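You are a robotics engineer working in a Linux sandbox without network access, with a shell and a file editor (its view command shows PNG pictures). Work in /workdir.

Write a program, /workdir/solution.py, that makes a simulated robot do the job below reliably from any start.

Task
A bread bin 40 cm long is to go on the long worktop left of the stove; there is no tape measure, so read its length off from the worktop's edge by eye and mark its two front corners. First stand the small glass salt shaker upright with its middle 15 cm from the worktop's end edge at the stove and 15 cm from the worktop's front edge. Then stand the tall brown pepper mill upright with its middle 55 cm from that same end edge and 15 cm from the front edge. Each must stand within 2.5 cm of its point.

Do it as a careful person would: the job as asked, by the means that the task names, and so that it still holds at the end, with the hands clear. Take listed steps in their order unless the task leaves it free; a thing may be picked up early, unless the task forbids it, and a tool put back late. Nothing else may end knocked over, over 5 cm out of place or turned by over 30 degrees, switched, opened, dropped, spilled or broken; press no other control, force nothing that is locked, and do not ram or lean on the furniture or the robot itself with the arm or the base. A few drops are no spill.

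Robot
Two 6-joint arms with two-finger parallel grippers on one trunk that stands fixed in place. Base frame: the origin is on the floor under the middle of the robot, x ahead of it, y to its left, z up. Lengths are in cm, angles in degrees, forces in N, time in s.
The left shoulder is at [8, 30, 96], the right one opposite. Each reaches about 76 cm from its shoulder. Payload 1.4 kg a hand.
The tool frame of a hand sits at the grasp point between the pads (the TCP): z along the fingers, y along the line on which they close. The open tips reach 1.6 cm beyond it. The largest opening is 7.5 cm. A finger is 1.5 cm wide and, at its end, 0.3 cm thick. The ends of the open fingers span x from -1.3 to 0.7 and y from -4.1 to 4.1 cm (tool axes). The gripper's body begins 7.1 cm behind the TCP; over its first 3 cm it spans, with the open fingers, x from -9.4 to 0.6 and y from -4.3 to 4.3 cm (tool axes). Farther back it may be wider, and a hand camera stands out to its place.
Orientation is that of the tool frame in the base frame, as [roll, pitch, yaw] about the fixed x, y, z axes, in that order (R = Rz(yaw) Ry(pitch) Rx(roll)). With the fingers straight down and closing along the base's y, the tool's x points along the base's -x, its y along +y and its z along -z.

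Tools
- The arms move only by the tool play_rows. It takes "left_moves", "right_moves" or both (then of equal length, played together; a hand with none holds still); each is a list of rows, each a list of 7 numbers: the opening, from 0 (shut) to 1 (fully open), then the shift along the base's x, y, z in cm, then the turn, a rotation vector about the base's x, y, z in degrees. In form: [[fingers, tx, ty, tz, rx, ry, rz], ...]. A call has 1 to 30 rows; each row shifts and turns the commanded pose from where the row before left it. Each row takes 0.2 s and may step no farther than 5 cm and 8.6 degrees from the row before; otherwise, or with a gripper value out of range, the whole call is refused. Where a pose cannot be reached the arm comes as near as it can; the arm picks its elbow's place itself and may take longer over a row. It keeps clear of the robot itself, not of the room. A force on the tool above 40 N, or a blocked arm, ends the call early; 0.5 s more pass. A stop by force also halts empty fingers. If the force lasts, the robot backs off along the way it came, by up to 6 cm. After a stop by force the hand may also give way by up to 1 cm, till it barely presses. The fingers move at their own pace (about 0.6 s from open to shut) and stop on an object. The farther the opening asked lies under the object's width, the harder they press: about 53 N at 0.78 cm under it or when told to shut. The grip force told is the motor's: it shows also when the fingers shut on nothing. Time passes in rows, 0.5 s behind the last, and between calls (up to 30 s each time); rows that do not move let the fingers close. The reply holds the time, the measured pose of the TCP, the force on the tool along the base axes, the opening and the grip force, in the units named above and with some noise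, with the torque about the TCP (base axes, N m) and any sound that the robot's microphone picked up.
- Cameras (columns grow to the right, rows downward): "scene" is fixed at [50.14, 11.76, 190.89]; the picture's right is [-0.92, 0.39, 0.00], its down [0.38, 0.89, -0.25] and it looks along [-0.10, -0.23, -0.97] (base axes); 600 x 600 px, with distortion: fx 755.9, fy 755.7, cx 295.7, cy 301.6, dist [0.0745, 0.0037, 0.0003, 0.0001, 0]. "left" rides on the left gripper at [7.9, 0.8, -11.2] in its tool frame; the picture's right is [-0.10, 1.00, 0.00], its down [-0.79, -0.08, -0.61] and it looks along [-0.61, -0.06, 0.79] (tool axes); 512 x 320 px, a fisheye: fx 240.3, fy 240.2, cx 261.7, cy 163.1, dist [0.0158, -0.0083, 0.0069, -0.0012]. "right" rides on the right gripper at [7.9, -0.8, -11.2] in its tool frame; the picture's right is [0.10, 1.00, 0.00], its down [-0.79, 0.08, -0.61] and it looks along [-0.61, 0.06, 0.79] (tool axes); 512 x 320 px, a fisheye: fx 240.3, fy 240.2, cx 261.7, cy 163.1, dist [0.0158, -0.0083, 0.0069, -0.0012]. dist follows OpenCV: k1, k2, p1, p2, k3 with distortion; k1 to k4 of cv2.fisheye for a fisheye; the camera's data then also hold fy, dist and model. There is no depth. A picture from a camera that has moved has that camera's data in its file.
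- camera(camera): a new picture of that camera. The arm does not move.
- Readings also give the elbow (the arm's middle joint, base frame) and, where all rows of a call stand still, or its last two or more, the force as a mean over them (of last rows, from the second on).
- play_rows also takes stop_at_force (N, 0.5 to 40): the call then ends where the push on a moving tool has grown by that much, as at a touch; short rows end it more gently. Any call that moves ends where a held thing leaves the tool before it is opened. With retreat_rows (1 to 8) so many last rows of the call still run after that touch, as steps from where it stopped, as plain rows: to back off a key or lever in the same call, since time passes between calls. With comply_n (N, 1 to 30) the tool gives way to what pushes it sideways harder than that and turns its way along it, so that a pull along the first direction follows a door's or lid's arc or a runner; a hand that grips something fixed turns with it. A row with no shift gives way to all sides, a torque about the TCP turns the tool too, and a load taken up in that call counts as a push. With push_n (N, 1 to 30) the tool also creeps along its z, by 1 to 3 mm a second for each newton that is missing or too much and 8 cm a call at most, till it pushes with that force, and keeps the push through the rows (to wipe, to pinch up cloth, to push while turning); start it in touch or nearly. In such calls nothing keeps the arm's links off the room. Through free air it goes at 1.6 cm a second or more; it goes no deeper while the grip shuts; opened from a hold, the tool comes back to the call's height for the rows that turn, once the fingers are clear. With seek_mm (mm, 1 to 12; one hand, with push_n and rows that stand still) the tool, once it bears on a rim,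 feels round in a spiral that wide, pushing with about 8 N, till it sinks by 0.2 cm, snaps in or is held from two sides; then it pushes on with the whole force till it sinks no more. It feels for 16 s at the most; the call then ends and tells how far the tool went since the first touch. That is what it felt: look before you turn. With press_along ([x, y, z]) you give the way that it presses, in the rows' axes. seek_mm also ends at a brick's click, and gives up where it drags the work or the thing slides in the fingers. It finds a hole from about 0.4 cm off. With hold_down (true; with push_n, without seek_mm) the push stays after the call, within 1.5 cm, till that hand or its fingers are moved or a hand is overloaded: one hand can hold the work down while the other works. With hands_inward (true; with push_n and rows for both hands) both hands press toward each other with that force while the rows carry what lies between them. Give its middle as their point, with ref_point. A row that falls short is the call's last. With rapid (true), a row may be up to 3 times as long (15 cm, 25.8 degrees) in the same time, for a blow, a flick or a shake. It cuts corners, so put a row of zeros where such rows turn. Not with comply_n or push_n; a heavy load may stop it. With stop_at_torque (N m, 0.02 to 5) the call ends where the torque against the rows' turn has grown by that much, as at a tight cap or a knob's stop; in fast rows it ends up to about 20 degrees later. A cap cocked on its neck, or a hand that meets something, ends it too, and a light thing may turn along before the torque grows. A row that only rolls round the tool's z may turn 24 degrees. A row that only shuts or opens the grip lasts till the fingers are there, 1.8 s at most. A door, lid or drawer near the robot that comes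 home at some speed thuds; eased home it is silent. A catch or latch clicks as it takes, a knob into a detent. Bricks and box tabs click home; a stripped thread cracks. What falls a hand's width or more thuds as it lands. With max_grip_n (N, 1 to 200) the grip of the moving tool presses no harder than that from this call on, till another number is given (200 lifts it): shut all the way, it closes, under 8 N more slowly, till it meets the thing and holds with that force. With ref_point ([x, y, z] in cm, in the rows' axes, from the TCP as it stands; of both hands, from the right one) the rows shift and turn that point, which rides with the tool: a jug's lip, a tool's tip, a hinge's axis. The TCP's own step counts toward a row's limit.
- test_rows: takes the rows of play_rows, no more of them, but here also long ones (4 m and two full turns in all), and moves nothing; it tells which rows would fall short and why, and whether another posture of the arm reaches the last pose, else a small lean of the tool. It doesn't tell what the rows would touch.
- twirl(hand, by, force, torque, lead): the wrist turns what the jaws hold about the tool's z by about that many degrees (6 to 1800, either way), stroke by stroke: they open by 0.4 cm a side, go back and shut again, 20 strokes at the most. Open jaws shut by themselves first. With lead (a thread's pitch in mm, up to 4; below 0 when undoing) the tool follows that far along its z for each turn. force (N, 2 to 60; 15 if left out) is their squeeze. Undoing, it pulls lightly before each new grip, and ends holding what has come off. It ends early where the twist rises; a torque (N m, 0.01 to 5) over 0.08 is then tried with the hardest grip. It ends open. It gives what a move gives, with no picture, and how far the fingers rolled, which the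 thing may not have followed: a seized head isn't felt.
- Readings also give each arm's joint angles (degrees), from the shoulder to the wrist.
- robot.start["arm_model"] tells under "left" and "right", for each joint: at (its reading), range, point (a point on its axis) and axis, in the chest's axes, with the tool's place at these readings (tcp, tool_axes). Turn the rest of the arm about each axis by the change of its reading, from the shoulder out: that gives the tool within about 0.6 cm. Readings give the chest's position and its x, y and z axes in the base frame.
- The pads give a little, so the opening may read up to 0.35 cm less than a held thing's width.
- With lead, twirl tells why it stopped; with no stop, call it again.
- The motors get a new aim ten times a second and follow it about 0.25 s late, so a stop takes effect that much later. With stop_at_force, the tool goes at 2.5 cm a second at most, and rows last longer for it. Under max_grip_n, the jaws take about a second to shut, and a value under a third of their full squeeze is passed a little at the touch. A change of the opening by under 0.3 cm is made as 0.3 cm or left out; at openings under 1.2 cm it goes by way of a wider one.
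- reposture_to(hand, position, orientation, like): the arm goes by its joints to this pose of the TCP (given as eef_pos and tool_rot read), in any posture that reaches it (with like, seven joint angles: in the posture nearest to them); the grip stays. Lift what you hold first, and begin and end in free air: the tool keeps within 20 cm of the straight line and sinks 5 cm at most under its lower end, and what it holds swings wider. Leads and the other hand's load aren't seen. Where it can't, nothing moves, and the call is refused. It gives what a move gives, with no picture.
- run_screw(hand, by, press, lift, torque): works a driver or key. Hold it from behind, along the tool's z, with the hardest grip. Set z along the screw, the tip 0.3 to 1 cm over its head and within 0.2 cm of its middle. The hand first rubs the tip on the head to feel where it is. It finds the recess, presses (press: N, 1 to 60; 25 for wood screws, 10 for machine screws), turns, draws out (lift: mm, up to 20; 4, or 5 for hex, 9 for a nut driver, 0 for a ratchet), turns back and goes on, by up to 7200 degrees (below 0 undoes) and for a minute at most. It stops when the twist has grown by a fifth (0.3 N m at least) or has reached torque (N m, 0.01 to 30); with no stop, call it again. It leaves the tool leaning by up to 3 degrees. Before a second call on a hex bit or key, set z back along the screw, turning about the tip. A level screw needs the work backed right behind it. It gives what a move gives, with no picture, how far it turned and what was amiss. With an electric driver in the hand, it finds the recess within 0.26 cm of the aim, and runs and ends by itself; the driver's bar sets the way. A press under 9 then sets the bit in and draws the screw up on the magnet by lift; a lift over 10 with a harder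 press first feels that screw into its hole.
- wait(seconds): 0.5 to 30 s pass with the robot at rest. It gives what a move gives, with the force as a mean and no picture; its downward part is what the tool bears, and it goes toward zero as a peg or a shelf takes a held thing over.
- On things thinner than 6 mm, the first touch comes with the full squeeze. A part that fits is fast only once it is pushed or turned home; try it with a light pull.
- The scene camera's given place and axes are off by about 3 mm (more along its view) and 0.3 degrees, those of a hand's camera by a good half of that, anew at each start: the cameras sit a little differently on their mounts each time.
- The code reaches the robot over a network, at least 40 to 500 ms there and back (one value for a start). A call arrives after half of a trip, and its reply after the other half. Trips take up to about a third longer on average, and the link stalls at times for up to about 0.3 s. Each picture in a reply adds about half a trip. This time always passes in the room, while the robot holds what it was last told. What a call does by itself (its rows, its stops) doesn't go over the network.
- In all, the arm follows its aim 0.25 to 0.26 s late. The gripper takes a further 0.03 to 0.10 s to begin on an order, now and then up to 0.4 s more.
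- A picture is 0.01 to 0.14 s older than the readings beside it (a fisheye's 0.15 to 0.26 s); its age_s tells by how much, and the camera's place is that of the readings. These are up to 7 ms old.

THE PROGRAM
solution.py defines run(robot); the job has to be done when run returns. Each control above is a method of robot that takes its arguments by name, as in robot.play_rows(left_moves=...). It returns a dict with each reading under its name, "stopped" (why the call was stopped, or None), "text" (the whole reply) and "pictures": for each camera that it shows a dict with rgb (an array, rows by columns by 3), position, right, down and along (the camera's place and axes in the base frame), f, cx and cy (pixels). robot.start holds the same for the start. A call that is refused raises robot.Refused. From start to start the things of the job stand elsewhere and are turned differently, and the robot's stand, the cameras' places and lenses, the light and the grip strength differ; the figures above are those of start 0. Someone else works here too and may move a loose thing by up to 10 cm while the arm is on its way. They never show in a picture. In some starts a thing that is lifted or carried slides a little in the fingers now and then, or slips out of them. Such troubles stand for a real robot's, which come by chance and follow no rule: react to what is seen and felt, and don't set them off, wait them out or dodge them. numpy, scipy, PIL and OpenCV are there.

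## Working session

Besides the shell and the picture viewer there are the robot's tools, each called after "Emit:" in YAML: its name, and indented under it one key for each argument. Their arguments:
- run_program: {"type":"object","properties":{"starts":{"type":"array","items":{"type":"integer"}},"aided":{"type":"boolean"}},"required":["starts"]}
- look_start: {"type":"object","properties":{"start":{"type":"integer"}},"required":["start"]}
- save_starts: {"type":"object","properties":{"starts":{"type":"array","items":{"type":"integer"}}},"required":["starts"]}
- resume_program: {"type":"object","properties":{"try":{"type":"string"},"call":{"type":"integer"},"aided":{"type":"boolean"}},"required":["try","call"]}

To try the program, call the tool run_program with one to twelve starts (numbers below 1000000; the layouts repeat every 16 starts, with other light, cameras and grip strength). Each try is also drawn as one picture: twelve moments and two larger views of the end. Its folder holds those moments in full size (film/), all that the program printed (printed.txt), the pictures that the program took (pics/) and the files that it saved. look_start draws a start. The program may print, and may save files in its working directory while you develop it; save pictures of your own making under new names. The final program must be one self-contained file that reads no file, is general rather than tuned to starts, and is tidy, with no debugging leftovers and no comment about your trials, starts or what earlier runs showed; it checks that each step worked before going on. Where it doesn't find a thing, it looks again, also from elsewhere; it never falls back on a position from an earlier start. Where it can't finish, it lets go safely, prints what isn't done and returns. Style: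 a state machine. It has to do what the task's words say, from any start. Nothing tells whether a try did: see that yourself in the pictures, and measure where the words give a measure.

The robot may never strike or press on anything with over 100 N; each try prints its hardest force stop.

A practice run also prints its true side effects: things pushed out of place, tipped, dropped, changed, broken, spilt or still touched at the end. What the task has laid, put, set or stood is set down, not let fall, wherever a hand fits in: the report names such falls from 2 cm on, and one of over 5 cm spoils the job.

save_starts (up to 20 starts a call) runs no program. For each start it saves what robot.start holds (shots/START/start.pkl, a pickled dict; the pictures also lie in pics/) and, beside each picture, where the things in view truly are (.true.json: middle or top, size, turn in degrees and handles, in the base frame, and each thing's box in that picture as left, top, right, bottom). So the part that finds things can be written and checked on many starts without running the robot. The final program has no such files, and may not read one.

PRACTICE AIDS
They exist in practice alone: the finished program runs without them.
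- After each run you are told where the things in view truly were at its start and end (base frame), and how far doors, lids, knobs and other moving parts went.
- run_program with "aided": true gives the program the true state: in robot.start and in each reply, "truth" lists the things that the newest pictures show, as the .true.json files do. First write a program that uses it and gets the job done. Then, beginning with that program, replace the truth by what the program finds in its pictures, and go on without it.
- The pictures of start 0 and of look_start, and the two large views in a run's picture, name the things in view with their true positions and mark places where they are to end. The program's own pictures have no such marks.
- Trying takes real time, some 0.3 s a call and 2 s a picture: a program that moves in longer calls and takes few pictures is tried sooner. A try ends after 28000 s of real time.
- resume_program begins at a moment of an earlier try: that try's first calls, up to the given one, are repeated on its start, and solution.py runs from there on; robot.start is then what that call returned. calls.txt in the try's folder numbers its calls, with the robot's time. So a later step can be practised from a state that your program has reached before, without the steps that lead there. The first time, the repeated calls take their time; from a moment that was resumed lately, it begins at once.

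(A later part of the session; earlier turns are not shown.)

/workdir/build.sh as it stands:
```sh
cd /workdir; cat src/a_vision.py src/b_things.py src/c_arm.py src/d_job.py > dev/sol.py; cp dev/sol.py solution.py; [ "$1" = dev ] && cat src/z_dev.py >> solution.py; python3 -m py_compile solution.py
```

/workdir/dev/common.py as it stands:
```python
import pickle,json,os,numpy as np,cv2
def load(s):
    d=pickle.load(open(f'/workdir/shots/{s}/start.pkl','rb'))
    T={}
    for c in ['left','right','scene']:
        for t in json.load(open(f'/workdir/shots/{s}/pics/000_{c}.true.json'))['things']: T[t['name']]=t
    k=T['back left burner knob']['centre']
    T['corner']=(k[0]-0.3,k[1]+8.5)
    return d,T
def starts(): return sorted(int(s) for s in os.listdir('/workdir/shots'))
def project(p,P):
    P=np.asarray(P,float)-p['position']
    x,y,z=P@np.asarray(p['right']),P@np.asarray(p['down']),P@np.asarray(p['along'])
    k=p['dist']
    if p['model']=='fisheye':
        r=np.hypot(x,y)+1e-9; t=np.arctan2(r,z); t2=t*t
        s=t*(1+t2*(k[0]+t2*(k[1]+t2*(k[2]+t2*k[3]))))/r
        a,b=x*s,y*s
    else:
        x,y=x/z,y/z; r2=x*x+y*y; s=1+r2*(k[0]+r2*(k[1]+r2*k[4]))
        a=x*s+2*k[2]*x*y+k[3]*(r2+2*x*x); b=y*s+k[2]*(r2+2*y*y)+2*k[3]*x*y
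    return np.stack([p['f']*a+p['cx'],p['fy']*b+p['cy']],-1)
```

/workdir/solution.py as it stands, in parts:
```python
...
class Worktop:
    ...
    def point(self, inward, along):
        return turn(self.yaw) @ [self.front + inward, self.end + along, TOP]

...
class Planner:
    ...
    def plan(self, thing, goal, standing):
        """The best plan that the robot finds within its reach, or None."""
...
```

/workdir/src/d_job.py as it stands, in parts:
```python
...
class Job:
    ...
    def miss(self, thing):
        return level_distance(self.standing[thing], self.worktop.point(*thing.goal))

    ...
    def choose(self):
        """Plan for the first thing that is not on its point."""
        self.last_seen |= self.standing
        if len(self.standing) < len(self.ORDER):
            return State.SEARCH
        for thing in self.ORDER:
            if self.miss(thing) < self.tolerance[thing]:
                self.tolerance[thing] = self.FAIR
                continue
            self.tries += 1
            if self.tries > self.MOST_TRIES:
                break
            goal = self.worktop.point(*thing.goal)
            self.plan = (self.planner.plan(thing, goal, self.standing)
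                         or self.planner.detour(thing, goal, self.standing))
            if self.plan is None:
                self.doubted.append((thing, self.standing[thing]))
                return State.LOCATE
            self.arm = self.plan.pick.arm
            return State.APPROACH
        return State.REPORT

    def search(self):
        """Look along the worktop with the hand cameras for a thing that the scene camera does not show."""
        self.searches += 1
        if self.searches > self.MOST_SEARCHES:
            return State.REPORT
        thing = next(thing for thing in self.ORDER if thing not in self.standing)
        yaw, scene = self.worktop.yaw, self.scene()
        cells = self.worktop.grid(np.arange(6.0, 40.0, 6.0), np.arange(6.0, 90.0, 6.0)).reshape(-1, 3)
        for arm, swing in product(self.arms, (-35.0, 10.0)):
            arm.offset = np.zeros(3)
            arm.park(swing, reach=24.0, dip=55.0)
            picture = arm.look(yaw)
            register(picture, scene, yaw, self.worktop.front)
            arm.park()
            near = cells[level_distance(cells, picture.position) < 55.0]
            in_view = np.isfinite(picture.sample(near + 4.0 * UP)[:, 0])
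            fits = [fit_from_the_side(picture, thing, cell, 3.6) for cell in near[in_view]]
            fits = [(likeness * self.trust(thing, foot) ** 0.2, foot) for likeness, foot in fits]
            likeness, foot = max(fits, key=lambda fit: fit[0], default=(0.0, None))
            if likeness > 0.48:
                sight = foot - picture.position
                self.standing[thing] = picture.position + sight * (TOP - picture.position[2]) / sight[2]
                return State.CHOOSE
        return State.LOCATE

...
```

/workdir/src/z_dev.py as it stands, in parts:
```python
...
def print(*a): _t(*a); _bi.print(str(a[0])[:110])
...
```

View /workdir/dev/m0.png

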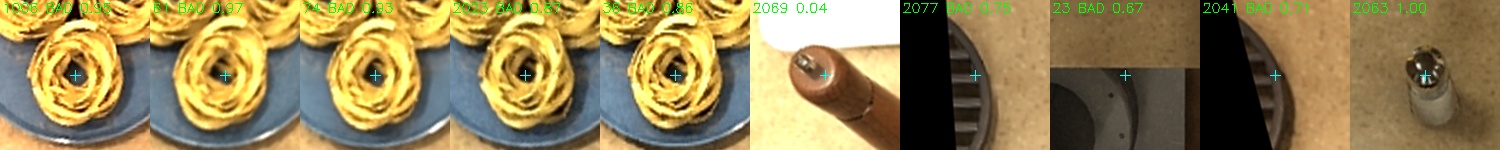

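```bash
cd /workdir && python3 - <<'E'
def rep(a,b):
    global s
    assert s.count(a)==1,(a,s.count(a))
    s=s.replace(a,b)
p='src/d_job.py'; s=open(p).read()
rep('''            self.arm = self.plan.pick.arm
''','''            self.arm, mover = self.plan.pick.arm, self.plan.pick.thing
            print(f"Going for the {mover.name}, {self.miss(mover):.1f} cm from its point.")
''')
rep('''> 0.11:
''','''> 0.11:
                print(f"The {thing.name} has slid in the fingers.")
''')
rep('''        yaw, scene = self.worktop.yaw, self.scene()
''','''        print(f"Searching for the {thing.name}.")
        yaw, scene = self.worktop.yaw, self.scene()
''')
open(p,'w').write(s)
E
sh build.sh; awk 'length>120' solution.py | wc -l; cd dev; python3 evs.py 0.6 2>&1 | sed 's/np.float64//g' | cut -c1-170
```

```text
0
[[-0.95 -0.3   0.    0.3   0.85]
 [-1.1  -0.6   0.    0.8   1.1 ]
 [-1.6  -0.75 -0.04  0.72  1.15]] no end 28 far [[37.  -0.1  0.1 -1.6]]
[[ 0.62  0.81  0.92  1.    1.    1.    1.  ]
 [-1.04 -0.69 -0.44  0.03  0.56  0.9   1.12]
 [-1.39 -0.89 -0.45 -0.    0.55  0.92  1.2 ]
 [ 0.02  0.02  0.07  0.18  0.33  0.43  0.55]] hidden [  21. 2037. 2069.]
least margin [(60, (0.99), (0.55)), (2013, (1.0), (0.5)), (38, (0.62), (0.12)), (2040, (1.0), (0.45)), (14, (1.0), (0.43))]
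[[ 0.48  0.76  0.91  1.    1.    1.    1.  ]
 [-1.27 -0.91 -0.69 -0.24  0.37  0.71  0.94]
 [-0.86 -0.66 -0.43  0.21  0.72  1.05  1.35]
 [ 0.    0.    0.    0.21  0.42  0.57  0.72]] hidden [  46. 2030. 2078.]
least margin [(38, (0.48), (0.32)), (2077, (0.93), (0.72)), (70, (0.56), (0.3)), (2027, (1.0), (0.7)), (2041, (1.0), (0.68))]
salt-mill [-0.24  0.19] [0.21 0.21] [0.97 1.5 ] [(2069, array([0.68, 1.5 ])), (46, array([-0.97,  0.23])), (21, array([-0.52,  0.76])), (2037, array([-0.81,  0.11]))]
```

Emit:
run_program:
  starts: [3004,3005,3006,3007,3008,3009,3010,3011,3012,3013,3014,3015]

```text
start 3004: the program ran to its end; ended at 157 s after 117 calls; force stops 0; side effects: none; picture: runs/019_start3004/film.png
truly, at the start (base frame, cm): salt shaker middle [44.9, -4.2, 95.8], turned 91.0 degrees; worktop top [72.0, 31.6, 91.4], turned -90.0 degrees; pepper mill middle [58.1, -1.3, 100.4], turned 157.0 degrees; back left burner knob middle [35.3, -46.5, 83.8], turned to 0.0 degrees (shut 0.0, open 165.0); front left burner knob middle [35.3, -56.5, 83.8], turned to 0.0 degrees (shut 0.0, open 165.0); burner grate middle [52.2, -55.0, 92.2], turned -90.0 degrees; frying pan middle [47.9, -64.2, 97.8], turned -118.0 degrees; wooden spoon middle [50.2, -68.1, 98.5], turned -123.0 degrees; oven knob middle [35.3, -76.7, 83.8], turned to 0.0 degrees (shut 0.0, open 265.0); right base cupboard door middle [40.9, 42.1, 51.5], turned to 0.0 degrees (shut 0.0, open 108.0); garlic dish middle [69.5, -25.0, 93.7], turned -90.0 degrees; chopping board middle [74.7, 21.0, 92.0], turned -87.0 degrees
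truly, at the end (base frame, cm): salt shaker middle [50.3, -23.9, 95.8], turned 66.0 degrees; worktop top [72.0, 31.6, 91.4], turned -90.0 degrees; pepper mill middle [49.7, 16.5, 100.4], turned 177.0 degrees; back left burner knob middle [35.3, -46.5, 83.8], turned to 0.0 degrees (shut 0.0, open 165.0); front left burner knob middle [35.3, -56.5, 83.8], turned to 0.0 degrees (shut 0.0, open 165.0); frying pan middle [47.9, -64.2, 97.8], turned -118.0 degrees; burner grate middle [52.2, -55.0, 92.2], turned -90.0 degrees; wooden spoon middle [50.2, -68.1, 98.5], turned -123.0 degrees
truly, parts that move: back left burner knob turns from 0 (shut) to 165 (open) degrees: 0 at the start, 0 to 0 on the way, 0 at the end; front left burner knob turns from 0 (shut) to 165 (open) degrees: 0 at the start, 0 to 0 on the way, 0 at the end; oven knob turns from 0 (shut) to 265 (open) degrees: 0 at the start, 0 to 0 on the way, 0 at the end; right base cupboard door turns from 0 (shut) to 108 (open) degrees: 0 at the start, 0 to 0 on the way, 0 at the end; top drawer slides from 0 (shut) to 575 (open) mm: 0 at the start, 0 to 0 on the way, 0 at the end; second drawer slides from 0 (shut) to 575 (open) mm: 0 at the start, 0 to 0 on the way, 0 at the end
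Going for the salt shaker, 19.9 cm from its point.
Going for the pepper mill, 19.8 cm from its point.
The pepper mill has slid in the fingers.
Going for the pepper mill, 15.7 cm from its point.
Done: the salt shaker stands 0.7 cm from its point.
Done: the pepper mill stands 0.1 cm from its point.

start 3005: the program ran to its end; ended at 299 s after 172 calls; force stops 0; side effects: none; picture: runs/019_start3005/film.png
truly, at the start (base frame, cm): salt shaker middle [53.7, -6.6, 95.8], turned 171.0 degrees; worktop top [82.0, 31.6, 91.4], turned -90.0 degrees; pepper mill middle [58.6, 9.3, 100.4], turned 155.0 degrees; back left burner knob middle [45.3, -46.5, 83.8], turned to 0.0 degrees (shut 0.0, open 165.0); front left burner knob middle [45.3, -56.5, 83.8], turned to 0.0 degrees (shut 0.0, open 165.0); burner grate middle [62.2, -55.0, 92.2], turned -90.0 degrees; frying pan middle [57.9, -64.2, 97.8], turned -118.0 degrees; garlic dish middle [79.5, -25.0, 93.7], turned -90.0 degrees; right base cupboard door middle [50.9, 42.1, 51.5], turned to 0.0 degrees (shut 0.0, open 108.0); wooden spoon middle [60.2, -68.1, 98.5], turned -123.0 degrees; chilli dish middle [78.5, -13.0, 93.7], turned -90.0 degrees; top drawer middle [75.2, -7.9, 78.5], slid to 0.0 (shut 0.0, open 57.5); chopping board middle [84.7, 21.0, 92.0], turned -87.0 degrees
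truly, at the end (base frame, cm): salt shaker middle [60.7, -22.3, 95.8], turned 153.0 degrees; worktop top [82.0, 31.6, 91.4], turned -90.0 degrees; pepper mill middle [59.2, 16.4, 100.4], turned 168.0 degrees; back left burner knob middle [45.3, -46.5, 83.8], turned to 0.0 degrees (shut 0.0, open 165.0); front left burner knob middle [45.3, -56.5, 83.8], turned to 0.0 degrees (shut 0.0, open 165.0)
truly, parts that move: back left burner knob turns from 0 (shut) to 165 (open) degrees: 0 at the start, 0 to 0 on the way, 0 at the end; front left burner knob turns from 0 (shut) to 165 (open) degrees: 0 at the start, 0 to 0 on the way, 0 at the end; right base cupboard door turns from 0 (shut) to 108 (open) degrees: 0 at the start, 0 to 0 on the way, 0 at the end; top drawer slides from 0 (shut) to 575 (open) mm: 0 at the start, 0 to 0 on the way, 0 at the end; second drawer slides from 0 (shut) to 575 (open) mm: 0 at the start, 0 to 0 on the way, 0 at the end
Going for the salt shaker, 17.8 cm from its point.
The salt shaker has slid in the fingers.
Going for the salt shaker, 14.3 cm from its point.
Going for the pepper mill, 7.9 cm from its point.
The pepper mill has slid in the fingers.
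Going for the pepper mill, 7.8 cm from its point.
The pepper mill has slid in the fingers.
Going for the pepper mill, 8.1 cm from its point.
Done: the salt shaker stands 0.9 cm from its point.
Done: the pepper mill stands 1.0 cm from its point.

start 3006: the program ran to its end; ended at 135 s after 121 calls; force stops 0; side effects: none; picture: runs/019_start3006/film.png
truly, at the start (base frame, cm): salt shaker middle [44.2, -2.1, 95.8], turned -93.0 degrees; worktop top [72.0, 31.6, 91.4], turned -90.0 degrees; pepper mill middle [51.3, 0.8, 100.4], turned -159.0 degrees; back left burner knob middle [35.3, -46.5, 83.8], turned to 0.0 degrees (shut 0.0, open 165.0); front left burner knob middle [35.3, -56.5, 83.8], turned to 0.0 degrees (shut 0.0, open 165.0); burner grate middle [52.2, -55.0, 92.2], turned -90.0 degrees; frying pan middle [47.9, -64.2, 97.8], turned -118.0 degrees; wooden spoon middle [50.2, -68.1, 98.5], turned -123.0 degrees; oven knob middle [35.3, -76.7, 83.8], turned to 0.0 degrees (shut 0.0, open 265.0); right base cupboard door middle [40.9, 42.1, 51.5], turned to 0.0 degrees (shut 0.0, open 108.0); garlic dish middle [69.5, -25.0, 93.7], turned -90.0 degrees; chopping board middle [74.7, 21.0, 92.0], turned -87.0 degrees
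truly, at the end (base frame, cm): salt shaker middle [50.2, -23.6, 95.8], turned -114.0 degrees; worktop top [72.0, 31.6, 91.4], turned -90.0 degrees; pepper mill middle [49.8, 15.9, 100.4], turned -143.0 degrees; back left burner knob middle [35.3, -46.5, 83.8], turned to 0.0 degrees (shut 0.0, open 165.0); front left burner knob middle [35.3, -56.5, 83.8], turned to 0.0 degrees (shut 0.0, open 165.0); frying pan middle [47.9, -64.2, 97.8], turned -118.0 degrees; burner grate middle [52.2, -55.0, 92.2], turned -90.0 degrees; wooden spoon middle [50.2, -68.1, 98.5], turned -123.0 degrees
truly, parts that move: back left burner knob turns from 0 (shut) to 165 (open) degrees: 0 at the start, 0 to 0 on the way, 0 at the end; front left burner knob turns from 0 (shut) to 165 (open) degrees: 0 at the start, 0 to 0 on the way, 0 at the end; oven knob turns from 0 (shut) to 265 (open) degrees: 0 at the start, 0 to 0 on the way, 0 at the end; right base cupboard door turns from 0 (shut) to 108 (open) degrees: 0 at the start, 0 to 0 on the way, 0 at the end; top drawer slides from 0 (shut) to 575 (open) mm: 0 at the start, 0 to 0 on the way, 0 at the end; second drawer slides from 0 (shut) to 575 (open) mm: 0 at the start, 0 to 0 on the way, 0 at the end
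Going for the salt shaker, 22.3 cm from its point.
Going for the salt shaker, 1.4 cm from its point.
Going for the pepper mill, 16.0 cm from its point.
Done: the salt shaker stands 0.2 cm from its point.
Done: the pepper mill stands 0.7 cm from its point.

start 3007: the program ran to its end; ended at 103 s after 82 calls; force stops 0; side effects: none; picture: runs/019_start3007/film.png
truly, at the start (base frame, cm): salt shaker middle [51.0, -0.5, 95.8], turned 11.0 degrees; worktop top [72.0, 36.6, 91.4], turned -90.0 degrees; pepper mill middle [58.5, 21.6, 100.4], turned -90.0 degrees; back left burner knob middle [35.3, -41.5, 83.8], turned to 0.0 degrees (shut 0.0, open 165.0); front left burner knob middle [35.3, -51.5, 83.8], turned to 0.0 degrees (shut 0.0, open 165.0); burner grate middle [52.2, -50.0, 92.2], turned -90.0 degrees; frying pan middle [47.9, -59.2, 97.8], turned -118.0 degrees; wooden spoon middle [50.2, -63.1, 98.5], turned -123.0 degrees; oven knob middle [35.3, -71.7, 83.8], turned to 0.0 degrees (shut 0.0, open 265.0); right base cupboard door middle [40.9, 47.1, 51.5], turned to 0.0 degrees (shut 0.0, open 108.0); garlic dish middle [69.5, -20.0, 93.7], turned -90.0 degrees
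truly, at the end (base frame, cm): salt shaker middle [50.4, -18.2, 95.8], turned -7.0 degrees; worktop top [72.0, 36.6, 91.4], turned -90.0 degrees; pepper mill middle [50.2, 21.9, 100.4], turned -83.0 degrees; back left burner knob middle [35.3, -41.5, 83.8], turned to 0.0 degrees (shut 0.0, open 165.0); front left burner knob middle [35.3, -51.5, 83.8], turned to 0.0 degrees (shut 0.0, open 165.0); frying pan middle [47.9, -59.2, 97.8], turned -118.0 degrees; burner grate middle [52.2, -50.0, 92.2], turned -90.0 degrees; wooden spoon middle [50.2, -63.1, 98.5], turned -123.0 degrees
truly, parts that move: back left burner knob turns from 0 (shut) to 165 (open) degrees: 0 at the start, 0 to 0 on the way, 0 at the end; front left burner knob turns from 0 (shut) to 165 (open) degrees: 0 at the start, 0 to 0 on the way, 0 at the end; oven knob turns from 0 (shut) to 265 (open) degrees: 0 at the start, 0 to 0 on the way, 0 at the end; right base cupboard door turns from 0 (shut) to 108 (open) degrees: 0 at the start, 0 to 0 on the way, 0 at the end; top drawer slides from 0 (shut) to 575 (open) mm: 0 at the start, 0 to 0 on the way, 0 at the end; second drawer slides from 0 (shut) to 575 (open) mm: 0 at the start, 0 to 0 on the way, 0 at the end
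Going for the salt shaker, 17.7 cm from its point.
Going for the pepper mill, 8.3 cm from its point.
Done: the salt shaker stands 0.2 cm from its point.
Done: the pepper mill stands 0.2 cm from its point.

start 3008: the program ran to its end; ended at 109 s after 88 calls; force stops 0; side effects: none; picture: runs/019_start3008/film.png
truly, at the start (base frame, cm): salt shaker middle [54.7, -0.2, 95.8], turned 176.0 degrees; pepper mill middle [63.3, 8.3, 100.4], turned -48.0 degrees; back left burner knob middle [40.3, -51.5, 83.8], turned to 0.0 degrees (shut 0.0, open 165.0); front left burner knob middle [40.3, -61.5, 83.8], turned to 0.0 degrees (shut 0.0, open 165.0); burner grate middle [57.2, -60.0, 92.2], turned -90.0 degrees; right base cupboard door middle [45.9, 37.1, 51.5], turned to 0.0 degrees (shut 0.0, open 108.0); frying pan middle [52.9, -69.2, 97.8], turned -118.0 degrees; garlic dish middle [74.5, -30.0, 93.7], turned -90.0 degrees; top drawer middle [70.2, -12.9, 78.5], slid to 0.0 (shut 0.0, open 57.5)
truly, at the end (base frame, cm): salt shaker middle [55.5, -29.1, 95.8], turned 149.0 degrees; worktop top [77.0, 26.6, 91.4], turned -90.0 degrees; pepper mill middle [54.5, 11.9, 100.4], turned -47.0 degrees; back left burner knob middle [40.3, -51.5, 83.8], turned to 0.0 degrees (shut 0.0, open 165.0); front left burner knob middle [40.3, -61.5, 83.8], turned to 0.0 degrees (shut 0.0, open 165.0)
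truly, parts that move: back left burner knob turns from 0 (shut) to 165 (open) degrees: 0 at the start, 0 to 0 on the way, 0 at the end; front left burner knob turns from 0 (shut) to 165 (open) degrees: 0 at the start, 0 to 0 on the way, 0 at the end; right base cupboard door turns from 0 (shut) to 108 (open) degrees: 0 at the start, 0 to 0 on the way, 0 at the end; top drawer slides from 0 (shut) to 575 (open) mm: 0 at the start, 0 to 0 on the way, 0 at the end; second drawer slides from 0 (shut) to 575 (open) mm: 0 at the start, 0 to 0 on the way, 0 at the end
Going for the salt shaker, 28.5 cm from its point.
Going for the pepper mill, 9.0 cm from its point.
Done: the salt shaker stands 1.2 cm from its point.
Done: the pepper mill stands 0.6 cm from its point.

start 3009: the program ran to its end; ended at 101 s after 88 calls; force stops 0; side effects: none; picture: runs/019_start3009/film.png
truly, at the start (base frame, cm): salt shaker middle [56.9, -1.8, 95.8], turned 58.0 degrees; pepper mill middle [50.1, 9.8, 100.4], turned 107.0 degrees; back left burner knob middle [35.3, -46.5, 83.8], turned to 0.0 degrees (shut 0.0, open 165.0); front left burner knob middle [35.3, -56.5, 83.8], turned to 0.0 degrees (shut 0.0, open 165.0); burner grate middle [52.2, -55.0, 92.2], turned -90.0 degrees; frying pan middle [47.9, -64.2, 97.8], turned -118.0 degrees; wooden spoon middle [50.2, -68.1, 98.5], turned -123.0 degrees; right base cupboard door middle [40.9, 42.1, 51.5], turned to 0.0 degrees (shut 0.0, open 108.0); oven knob middle [35.3, -76.7, 83.8], turned to 0.0 degrees (shut 0.0, open 265.0); garlic dish middle [69.5, -25.0, 93.7], turned -90.0 degrees
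truly, at the end (base frame, cm): salt shaker middle [50.3, -23.7, 95.8], turned 38.0 degrees; worktop top [72.0, 31.6, 91.4], turned -90.0 degrees; pepper mill middle [50.2, 16.4, 100.4], turned 115.0 degrees; back left burner knob middle [35.3, -46.5, 83.8], turned to 0.0 degrees (shut 0.0, open 165.0); front left burner knob middle [35.3, -56.5, 83.8], turned to 0.0 degrees (shut 0.0, open 165.0); frying pan middle [47.9, -64.2, 97.8], turned -118.0 degrees; burner grate middle [52.2, -55.0, 92.2], turned -90.0 degrees; wooden spoon middle [50.2, -68.1, 98.5], turned -123.0 degrees
truly, parts that move: back left burner knob turns from 0 (shut) to 165 (open) degrees: 0 at the start, 0 to 0 on the way, 0 at the end; front left burner knob turns from 0 (shut) to 165 (open) degrees: 0 at the start, 0 to 0 on the way, 0 at the end; right base cupboard door turns from 0 (shut) to 108 (open) degrees: 0 at the start, 0 to 0 on the way, 0 at the end; oven knob turns from 0 (shut) to 265 (open) degrees: 0 at the start, 0 to 0 on the way, 0 at the end; top drawer slides from 0 (shut) to 575 (open) mm: 0 at the start, 0 to 0 on the way, 0 at the end; second drawer slides from 0 (shut) to 575 (open) mm: 0 at the start, 0 to 0 on the way, 0 at the end; timer dial turns from 0 (shut) to 355 (open) degrees: 0 at the start, 0 to 0 on the way, 0 at the end
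Going for the salt shaker, 22.7 cm from its point.
Going for the pepper mill, 6.9 cm from its point.
Done: the salt shaker stands 0.4 cm from its point.
Done: the pepper mill stands 0.4 cm from its point.

start 3010: the program ran to its end; ended at 92 s after 78 calls; force stops 0; side effects: none; picture: runs/019_start3010/film.png
truly, at the start (base frame, cm): salt shaker middle [46.7, -9.6, 95.8], turned -171.0 degrees; worktop top [72.0, 36.6, 91.4], turned -90.0 degrees; pepper mill middle [46.4, 10.8, 100.4], turned 6.0 degrees; back left burner knob middle [35.3, -41.5, 83.8], turned to 0.0 degrees (shut 0.0, open 165.0); front left burner knob middle [35.3, -51.5, 83.8], turned to 0.0 degrees (shut 0.0, open 165.0); burner grate middle [52.2, -50.0, 92.2], turned -90.0 degrees; frying pan middle [47.9, -59.2, 97.8], turned -118.0 degrees; wooden spoon middle [50.2, -63.1, 98.5], turned -123.0 degrees; oven knob middle [35.3, -71.7, 83.8], turned to 0.0 degrees (shut 0.0, open 265.0); right base cupboard door middle [40.9, 47.1, 51.5], turned to 0.0 degrees (shut 0.0, open 108.0); garlic dish middle [69.5, -20.0, 93.7], turned -90.0 degrees
truly, at the end (base frame, cm): salt shaker middle [49.9, -17.7, 95.8], turned 178.0 degrees; worktop top [72.0, 36.6, 91.4], turned -90.0 degrees; pepper mill middle [49.6, 21.3, 100.4], turned 20.0 degrees; back left burner knob middle [35.3, -41.5, 83.8], turned to 0.0 degrees (shut 0.0, open 165.0); front left burner knob middle [35.3, -51.5, 83.8], turned to 0.0 degrees (shut 0.0, open 165.0); frying pan middle [47.9, -59.2, 97.8], turned -118.0 degrees; burner grate middle [52.2, -50.0, 92.2], turned -90.0 degrees; wooden spoon middle [50.2, -63.1, 98.5], turned -123.0 degrees
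truly, parts that move: back left burner knob turns from 0 (shut) to 165 (open) degrees: 0 at the start, 0 to 0 on the way, 0 at the end; front left burner knob turns from 0 (shut) to 165 (open) degrees: 0 at the start, 0 to 0 on the way, 0 at the end; oven knob turns from 0 (shut) to 265 (open) degrees: 0 at the start, 0 to 0 on the way, 0 at the end; right base cupboard door turns from 0 (shut) to 108 (open) degrees: 0 at the start, 0 to 0 on the way, 0 at the end; top drawer slides from 0 (shut) to 575 (open) mm: 0 at the start, 0 to 0 on the way, 0 at the end; second drawer slides from 0 (shut) to 575 (open) mm: 0 at the start, 0 to 0 on the way, 0 at the end
Going for the salt shaker, 9.4 cm from its point.
Going for the pepper mill, 11.7 cm from its point.
Done: the salt shaker stands 0.8 cm from its point.
Done: the pepper mill stands 0.8 cm from its point.

start 3011: the program ran to its end; ended at 139 s after 114 calls; force stops 0; side effects: none; picture: runs/019_start3011/film.png
truly, at the start (base frame, cm): salt shaker middle [71.3, -9.3, 95.8], turned 0.0 degrees; worktop top [77.0, 26.6, 91.4], turned -90.0 degrees; pepper mill middle [62.8, 14.2, 100.4], turned -40.0 degrees; back left burner knob middle [40.3, -51.5, 83.8], turned to 0.0 degrees (shut 0.0, open 165.0); front left burner knob middle [40.3, -61.5, 83.8], turned to 0.0 degrees (shut 0.0, open 165.0); burner grate middle [57.2, -60.0, 92.2], turned -90.0 degrees; right base cupboard door middle [45.9, 37.1, 51.5], turned to 0.0 degrees (shut 0.0, open 108.0); frying pan middle [52.9, -69.2, 97.8], turned -118.0 degrees; garlic dish middle [74.5, -30.0, 93.7], turned -90.0 degrees; top drawer middle [70.2, -12.9, 78.5], slid to 0.0 (shut 0.0, open 57.5); chilli dish middle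 [73.5, -18.0, 93.7], turned -90.0 degrees
truly, at the end (base frame, cm): salt shaker middle [55.4, -28.8, 95.8], turned -8.0 degrees; worktop top [77.0, 26.6, 91.4], turned -90.0 degrees; pepper mill middle [54.7, 11.6, 100.4], turned -38.0 degrees; back left burner knob middle [40.3, -51.5, 83.8], turned to 0.0 degrees (shut 0.0, open 165.0); front left burner knob middle [40.3, -61.5, 83.8], turned to 0.0 degrees (shut 0.0, open 165.0)
truly, parts that move: back left burner knob turns from 0 (shut) to 165 (open) degrees: 0 at the start, 0 to 0 on the way, 0 at the end; front left burner knob turns from 0 (shut) to 165 (open) degrees: 0 at the start, 0 to 0 on the way, 0 at the end; right base cupboard door turns from 0 (shut) to 108 (open) degrees: 0 at the start, 0 to 0 on the way, 0 at the end; top drawer slides from 0 (shut) to 575 (open) mm: 0 at the start, 0 to 0 on the way, 0 at the end; second drawer slides from 0 (shut) to 575 (open) mm: 0 at the start, 0 to 0 on the way, 0 at the end; timer dial turns from 0 (shut) to 355 (open) degrees: 0 at the start, 0 to 0 on the way, 0 at the end
Going for the salt shaker, 25.1 cm from its point.
CARRY was interrupted: stopped in row 3 (right hand): the held thing left the tool; the commanded pose is now the measured one
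Going for the salt shaker, 24.9 cm from its point.
Going for the pepper mill, 8.1 cm from its point.
Done: the salt shaker stands 0.5 cm from its point.
Done: the pepper mill stands 0.4 cm from its point.

start 3012: the program ran to its end; ended at 98 s after 86 calls; force stops 0; side effects: none; picture: runs/019_start3012/film.png
truly, at the start (base frame, cm): salt shaker middle [59.7, 0.8, 95.8], turned 19.0 degrees; worktop top [82.0, 41.7, 91.4], turned -90.0 degrees; pepper mill middle [63.9, 13.1, 100.4], turned 138.0 degrees; back left burner knob middle [45.3, -36.5, 83.8], turned to 0.0 degrees (shut 0.0, open 165.0); front left burner knob middle [45.3, -46.5, 83.8], turned to 0.0 degrees (shut 0.0, open 165.0); burner grate middle [62.2, -45.0, 92.2], turned -90.0 degrees; frying pan middle [57.9, -54.2, 97.8], turned -118.0 degrees; wooden spoon middle [60.2, -58.1, 98.5], turned -123.0 degrees; oven knob middle [45.3, -66.7, 83.8], turned to 0.0 degrees (shut 0.0, open 265.0); garlic dish middle [79.5, -15.0, 93.7], turned -90.0 degrees; right base cupboard door middle [50.9, 52.1, 51.5], turned to 0.0 degrees (shut 0.0, open 108.0); chopping board middle [84.7, 31.0, 92.0], turned -87.0 degrees
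truly, at the end (base frame, cm): salt shaker middle [60.7, -12.4, 95.8], turned 7.0 degrees; worktop top [82.0, 41.7, 91.4], turned -90.0 degrees; pepper mill middle [59.6, 26.7, 100.4], turned 151.0 degrees; back left burner knob middle [45.3, -36.5, 83.8], turned to 0.0 degrees (shut 0.0, open 165.0); front left burner knob middle [45.3, -46.5, 83.8], turned to 0.0 degrees (shut 0.0, open 165.0); frying pan middle [57.9, -54.2, 97.8], turned -118.0 degrees
truly, parts that move: back left burner knob turns from 0 (shut) to 165 (open) degrees: 0 at the start, 0 to 0 on the way, 0 at the end; front left burner knob turns from 0 (shut) to 165 (open) degrees: 0 at the start, 0 to 0 on the way, 0 at the end; oven knob turns from 0 (shut) to 265 (open) degrees: 0 at the start, 0 to 0 on the way, 0 at the end; right base cupboard door turns from 0 (shut) to 108 (open) degrees: 0 at the start, 0 to 0 on the way, 0 at the end; top drawer slides from 0 (shut) to 575 (open) mm: 0 at the start, 0 to 0 on the way, 0 at the end; second drawer slides from 0 (shut) to 575 (open) mm: 0 at the start, 0 to 0 on the way, 0 at the end
Going for the salt shaker, 13.9 cm from its point.
Going for the pepper mill, 14.5 cm from its point.
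Done: the salt shaker stands 1.0 cm from its point.
Done: the pepper mill stands 0.6 cm from its point.

start 3013: the program ran to its end; ended at 94 s after 83 calls; force stops 0; side effects: none; picture: runs/019_start3013/film.png
truly, at the start (base frame, cm): salt shaker middle [54.0, -3.5, 95.8], turned -79.0 degrees; worktop top [67.0, 36.6, 91.4], turned -90.0 degrees; pepper mill middle [49.9, 28.6, 100.4], turned 142.0 degrees; back left burner knob middle [30.3, -41.5, 83.8], turned to 0.0 degrees (shut 0.0, open 165.0); front left burner knob middle [30.3, -51.5, 83.8], turned to 0.0 degrees (shut 0.0, open 165.0); frying pan middle [42.9, -59.2, 97.8], turned -118.0 degrees; burner grate middle [47.2, -50.0, 92.2], turned -90.0 degrees; wooden spoon middle [45.2, -63.1, 98.5], turned -123.0 degrees; oven knob middle [30.3, -71.7, 83.8], turned to 0.0 degrees (shut 0.0, open 265.0); chopping board middle [69.7, 26.0, 92.0], turned -87.0 degrees; lemon middle [71.0, 36.0, 95.4], turned -60.0 degrees
truly, at the end (base frame, cm): salt shaker middle [45.6, -18.6, 95.8], turned -95.0 degrees; worktop top [67.0, 36.6, 91.4], turned -90.0 degrees; pepper mill middle [44.8, 22.2, 100.4], turned 133.0 degrees; back left burner knob middle [30.3, -41.5, 83.8], turned to 0.0 degrees (shut 0.0, open 165.0); frying pan middle [42.9, -59.2, 97.8], turned -118.0 degrees; burner grate middle [47.2, -50.0, 92.2], turned -90.0 degrees; front left burner knob middle [30.3, -51.5, 83.8], turned to 0.0 degrees (shut 0.0, open 165.0); wooden spoon middle [45.2, -63.1, 98.5], turned -123.0 degrees
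truly, parts that move: back left burner knob turns from 0 (shut) to 165 (open) degrees: 0 at the start, 0 to 0 on the way, 0 at the end; front left burner knob turns from 0 (shut) to 165 (open) degrees: 0 at the start, 0 to 0 on the way, 0 at the end; oven knob turns from 0 (shut) to 265 (open) degrees: 0 at the start, 0 to 0 on the way, 0 at the end; top drawer slides from 0 (shut) to 575 (open) mm: 0 at the start, 0 to 0 on the way, 0 at the end; second drawer slides from 0 (shut) to 575 (open) mm: 0 at the start, 0 to 0 on the way, 0 at the end
Going for the salt shaker, 17.3 cm from its point.
Going for the pepper mill, 8.2 cm from its point.
Done: the salt shaker stands 0.3 cm from its point.
Done: the pepper mill stands 0.4 cm from its point.

start 3014: the program ran to its end; ended at 124 s after 115 calls; force stops 0; side effects: none; picture: runs/019_start3014/film.png
truly, at the start (base frame, cm): salt shaker middle [65.2, 21.0, 95.8], turned -15.0 degrees; worktop top [67.0, 56.6, 91.4], turned -90.0 degrees; pepper mill middle [50.3, 46.8, 100.4], turned -45.0 degrees; oven knob middle [30.3, -51.7, 83.8], turned to 0.0 degrees (shut 0.0, open 265.0); wooden spoon middle [45.2, -43.1, 98.5], turned -123.0 degrees; front left burner knob middle [30.3, -31.5, 83.8], turned to 0.0 degrees (shut 0.0, open 165.0); frying pan middle [42.9, -39.2, 97.8], turned -118.0 degrees; burner grate middle [47.2, -30.0, 92.2], turned -90.0 degrees; front right burner knob middle [30.3, -71.9, 83.8], turned to 0.0 degrees (shut 0.0, open 165.0); back left burner knob middle [30.3, -21.5, 83.8], turned to 0.0 degrees (shut 0.0, open 165.0); burner grate middle [47.2, -73.8, 92.2], turned -90.0 degrees; chilli dish middle [63.5, 12.0, 93.7], turned -90.0 degrees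; back right burner knob middle [30.3, -81.9, 83.8], turned to 0.0 degrees (shut 0.0, open 165.0); top drawer middle [60.2, 17.1, 78.5], slid to 0.0 (shut 0.0, open 57.5); chopping board middle [69.7, 46.0, 92.0], turned -87.0 degrees
truly, at the end (base frame, cm): salt shaker middle [45.1, 2.1, 95.8], turned -45.0 degrees; worktop top [67.0, 56.6, 91.4], turned -90.0 degrees; pepper mill middle [45.1, 42.0, 100.4], turned -29.0 degrees; wooden spoon middle [45.2, -43.1, 98.5], turned -123.0 degrees; frying pan middle [42.9, -39.2, 97.8], turned -118.0 degrees; front left burner knob middle [30.3, -31.5, 83.8], turned to 0.0 degrees (shut 0.0, open 165.0); burner grate middle [47.2, -30.0, 92.2], turned -90.0 degrees; oven knob middle [30.3, -51.7, 83.8], turned to 0.0 degrees (shut 0.0, open 265.0); back left burner knob middle [30.3, -21.5, 83.8], turned to 0.0 degrees (shut 0.0, open 165.0)
truly, parts that move: oven knob turns from 0 (shut) to 265 (open) degrees: 0 at the start, 0 to 0 on the way, 0 at the end; front left burner knob turns from 0 (shut) to 165 (open) degrees: 0 at the start, 0 to 0 on the way, 0 at the end; front right burner knob turns from 0 (shut) to 165 (open) degrees: 0 at the start, 0 to 0 on the way, 0 at the end; back left burner knob turns from 0 (shut) to 165 (open) degrees: 0 at the start, 0 to 0 on the way, 0 at the end; back right burner knob turns from 0 (shut) to 165 (open) degrees: 0 at the start, 0 to 0 on the way, 0 at the end; top drawer slides from 0 (shut) to 575 (open) mm: 0 at the start, 0 to 0 on the way, 0 at the end; timer dial turns from 0 (shut) to 355 (open) degrees: 0 at the start, 0 to 0 on the way, 0 at the end; second drawer slides from 0 (shut) to 575 (open) mm: 0 at the start, 0 to 0 on the way, 0 at the end
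Going for the salt shaker, 28.0 cm from its point.
Going for the pepper mill, 7.4 cm from its point.
The pepper mill has slid in the fingers.
Going for the pepper mill, 5.2 cm from its point.
Done: the salt shaker stands 0.9 cm from its point.
Done: the pepper mill stands 0.4 cm from its point.

start 3015: the program ran to its end; ended at 97 s after 78 calls; force stops 0; side effects: none; picture: runs/019_start3015/film.png
truly, at the start (base frame, cm): salt shaker middle [55.6, -8.3, 95.8], turned -38.0 degrees; worktop top [72.0, 41.6, 91.4], turned -90.0 degrees; pepper mill middle [52.5, 20.3, 100.4], turned -125.0 degrees; back left burner knob middle [35.3, -36.5, 83.8], turned to 0.0 degrees (shut 0.0, open 165.0); front left burner knob middle [35.3, -46.5, 83.8], turned to 0.0 degrees (shut 0.0, open 165.0); burner grate middle [52.2, -45.0, 92.2], turned -90.0 degrees; frying pan middle [47.9, -54.2, 97.8], turned -118.0 degrees; oven knob middle [35.3, -66.7, 83.8], turned to 0.0 degrees (shut 0.0, open 265.0); wooden spoon middle [50.2, -58.1, 98.5], turned -123.0 degrees; right base cupboard door middle [40.9, 52.1, 51.5], turned to 0.0 degrees (shut 0.0, open 108.0); chopping board middle [74.7, 31.0, 92.0], turned -87.0 degrees
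truly, at the end (base frame, cm): salt shaker middle [49.6, -12.7, 95.8], turned -40.0 degrees; worktop top [72.0, 41.6, 91.4], turned -90.0 degrees; pepper mill middle [50.0, 26.3, 100.4], turned -117.0 degrees; back left burner knob middle [35.3, -36.5, 83.8], turned to 0.0 degrees (shut 0.0, open 165.0); front left burner knob middle [35.3, -46.5, 83.8], turned to 0.0 degrees (shut 0.0, open 165.0); frying pan middle [47.9, -54.2, 97.8], turned -118.0 degrees; burner grate middle [52.2, -45.0, 92.2], turned -90.0 degrees; wooden spoon middle [50.2, -58.1, 98.5], turned -123.0 degrees
truly, parts that move: back left burner knob turns from 0 (shut) to 165 (open) degrees: 0 at the start, 0 to 0 on the way, 0 at the end; front left burner knob turns from 0 (shut) to 165 (open) degrees: 0 at the start, 0 to 0 on the way, 0 at the end; oven knob turns from 0 (shut) to 265 (open) degrees: 0 at the start, 0 to 0 on the way, 0 at the end; right base cupboard door turns from 0 (shut) to 108 (open) degrees: 0 at the start, 0 to 0 on the way, 0 at the end; top drawer slides from 0 (shut) to 575 (open) mm: 0 at the start, 0 to 0 on the way, 0 at the end; second drawer slides from 0 (shut) to 575 (open) mm: 0 at the start, 0 to 0 on the way, 0 at the end
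Going for the salt shaker, 7.5 cm from its point.
Going for the pepper mill, 7.0 cm from its point.
Done: the salt shaker stands 0.8 cm from its point.
Done: the pepper mill stands 0.5 cm from its point.
```

```bash
cd /workdir && ls && cmp solution.py dev/sol.py && echo same; wc -l solution.py; ls runs | tail -15
```

```text
__pycache__
build.sh
dev
pics
runs
shots
solution.py
src
start0
same
1149 solution.py
014_start1009
014_start1010
014_start1011
019_start3004
019_start3005
019_start3006
019_start3007
019_start3008
019_start3009
019_start3010
019_start3011
019_start3012
019_start3013
019_start3014
019_start3015
```

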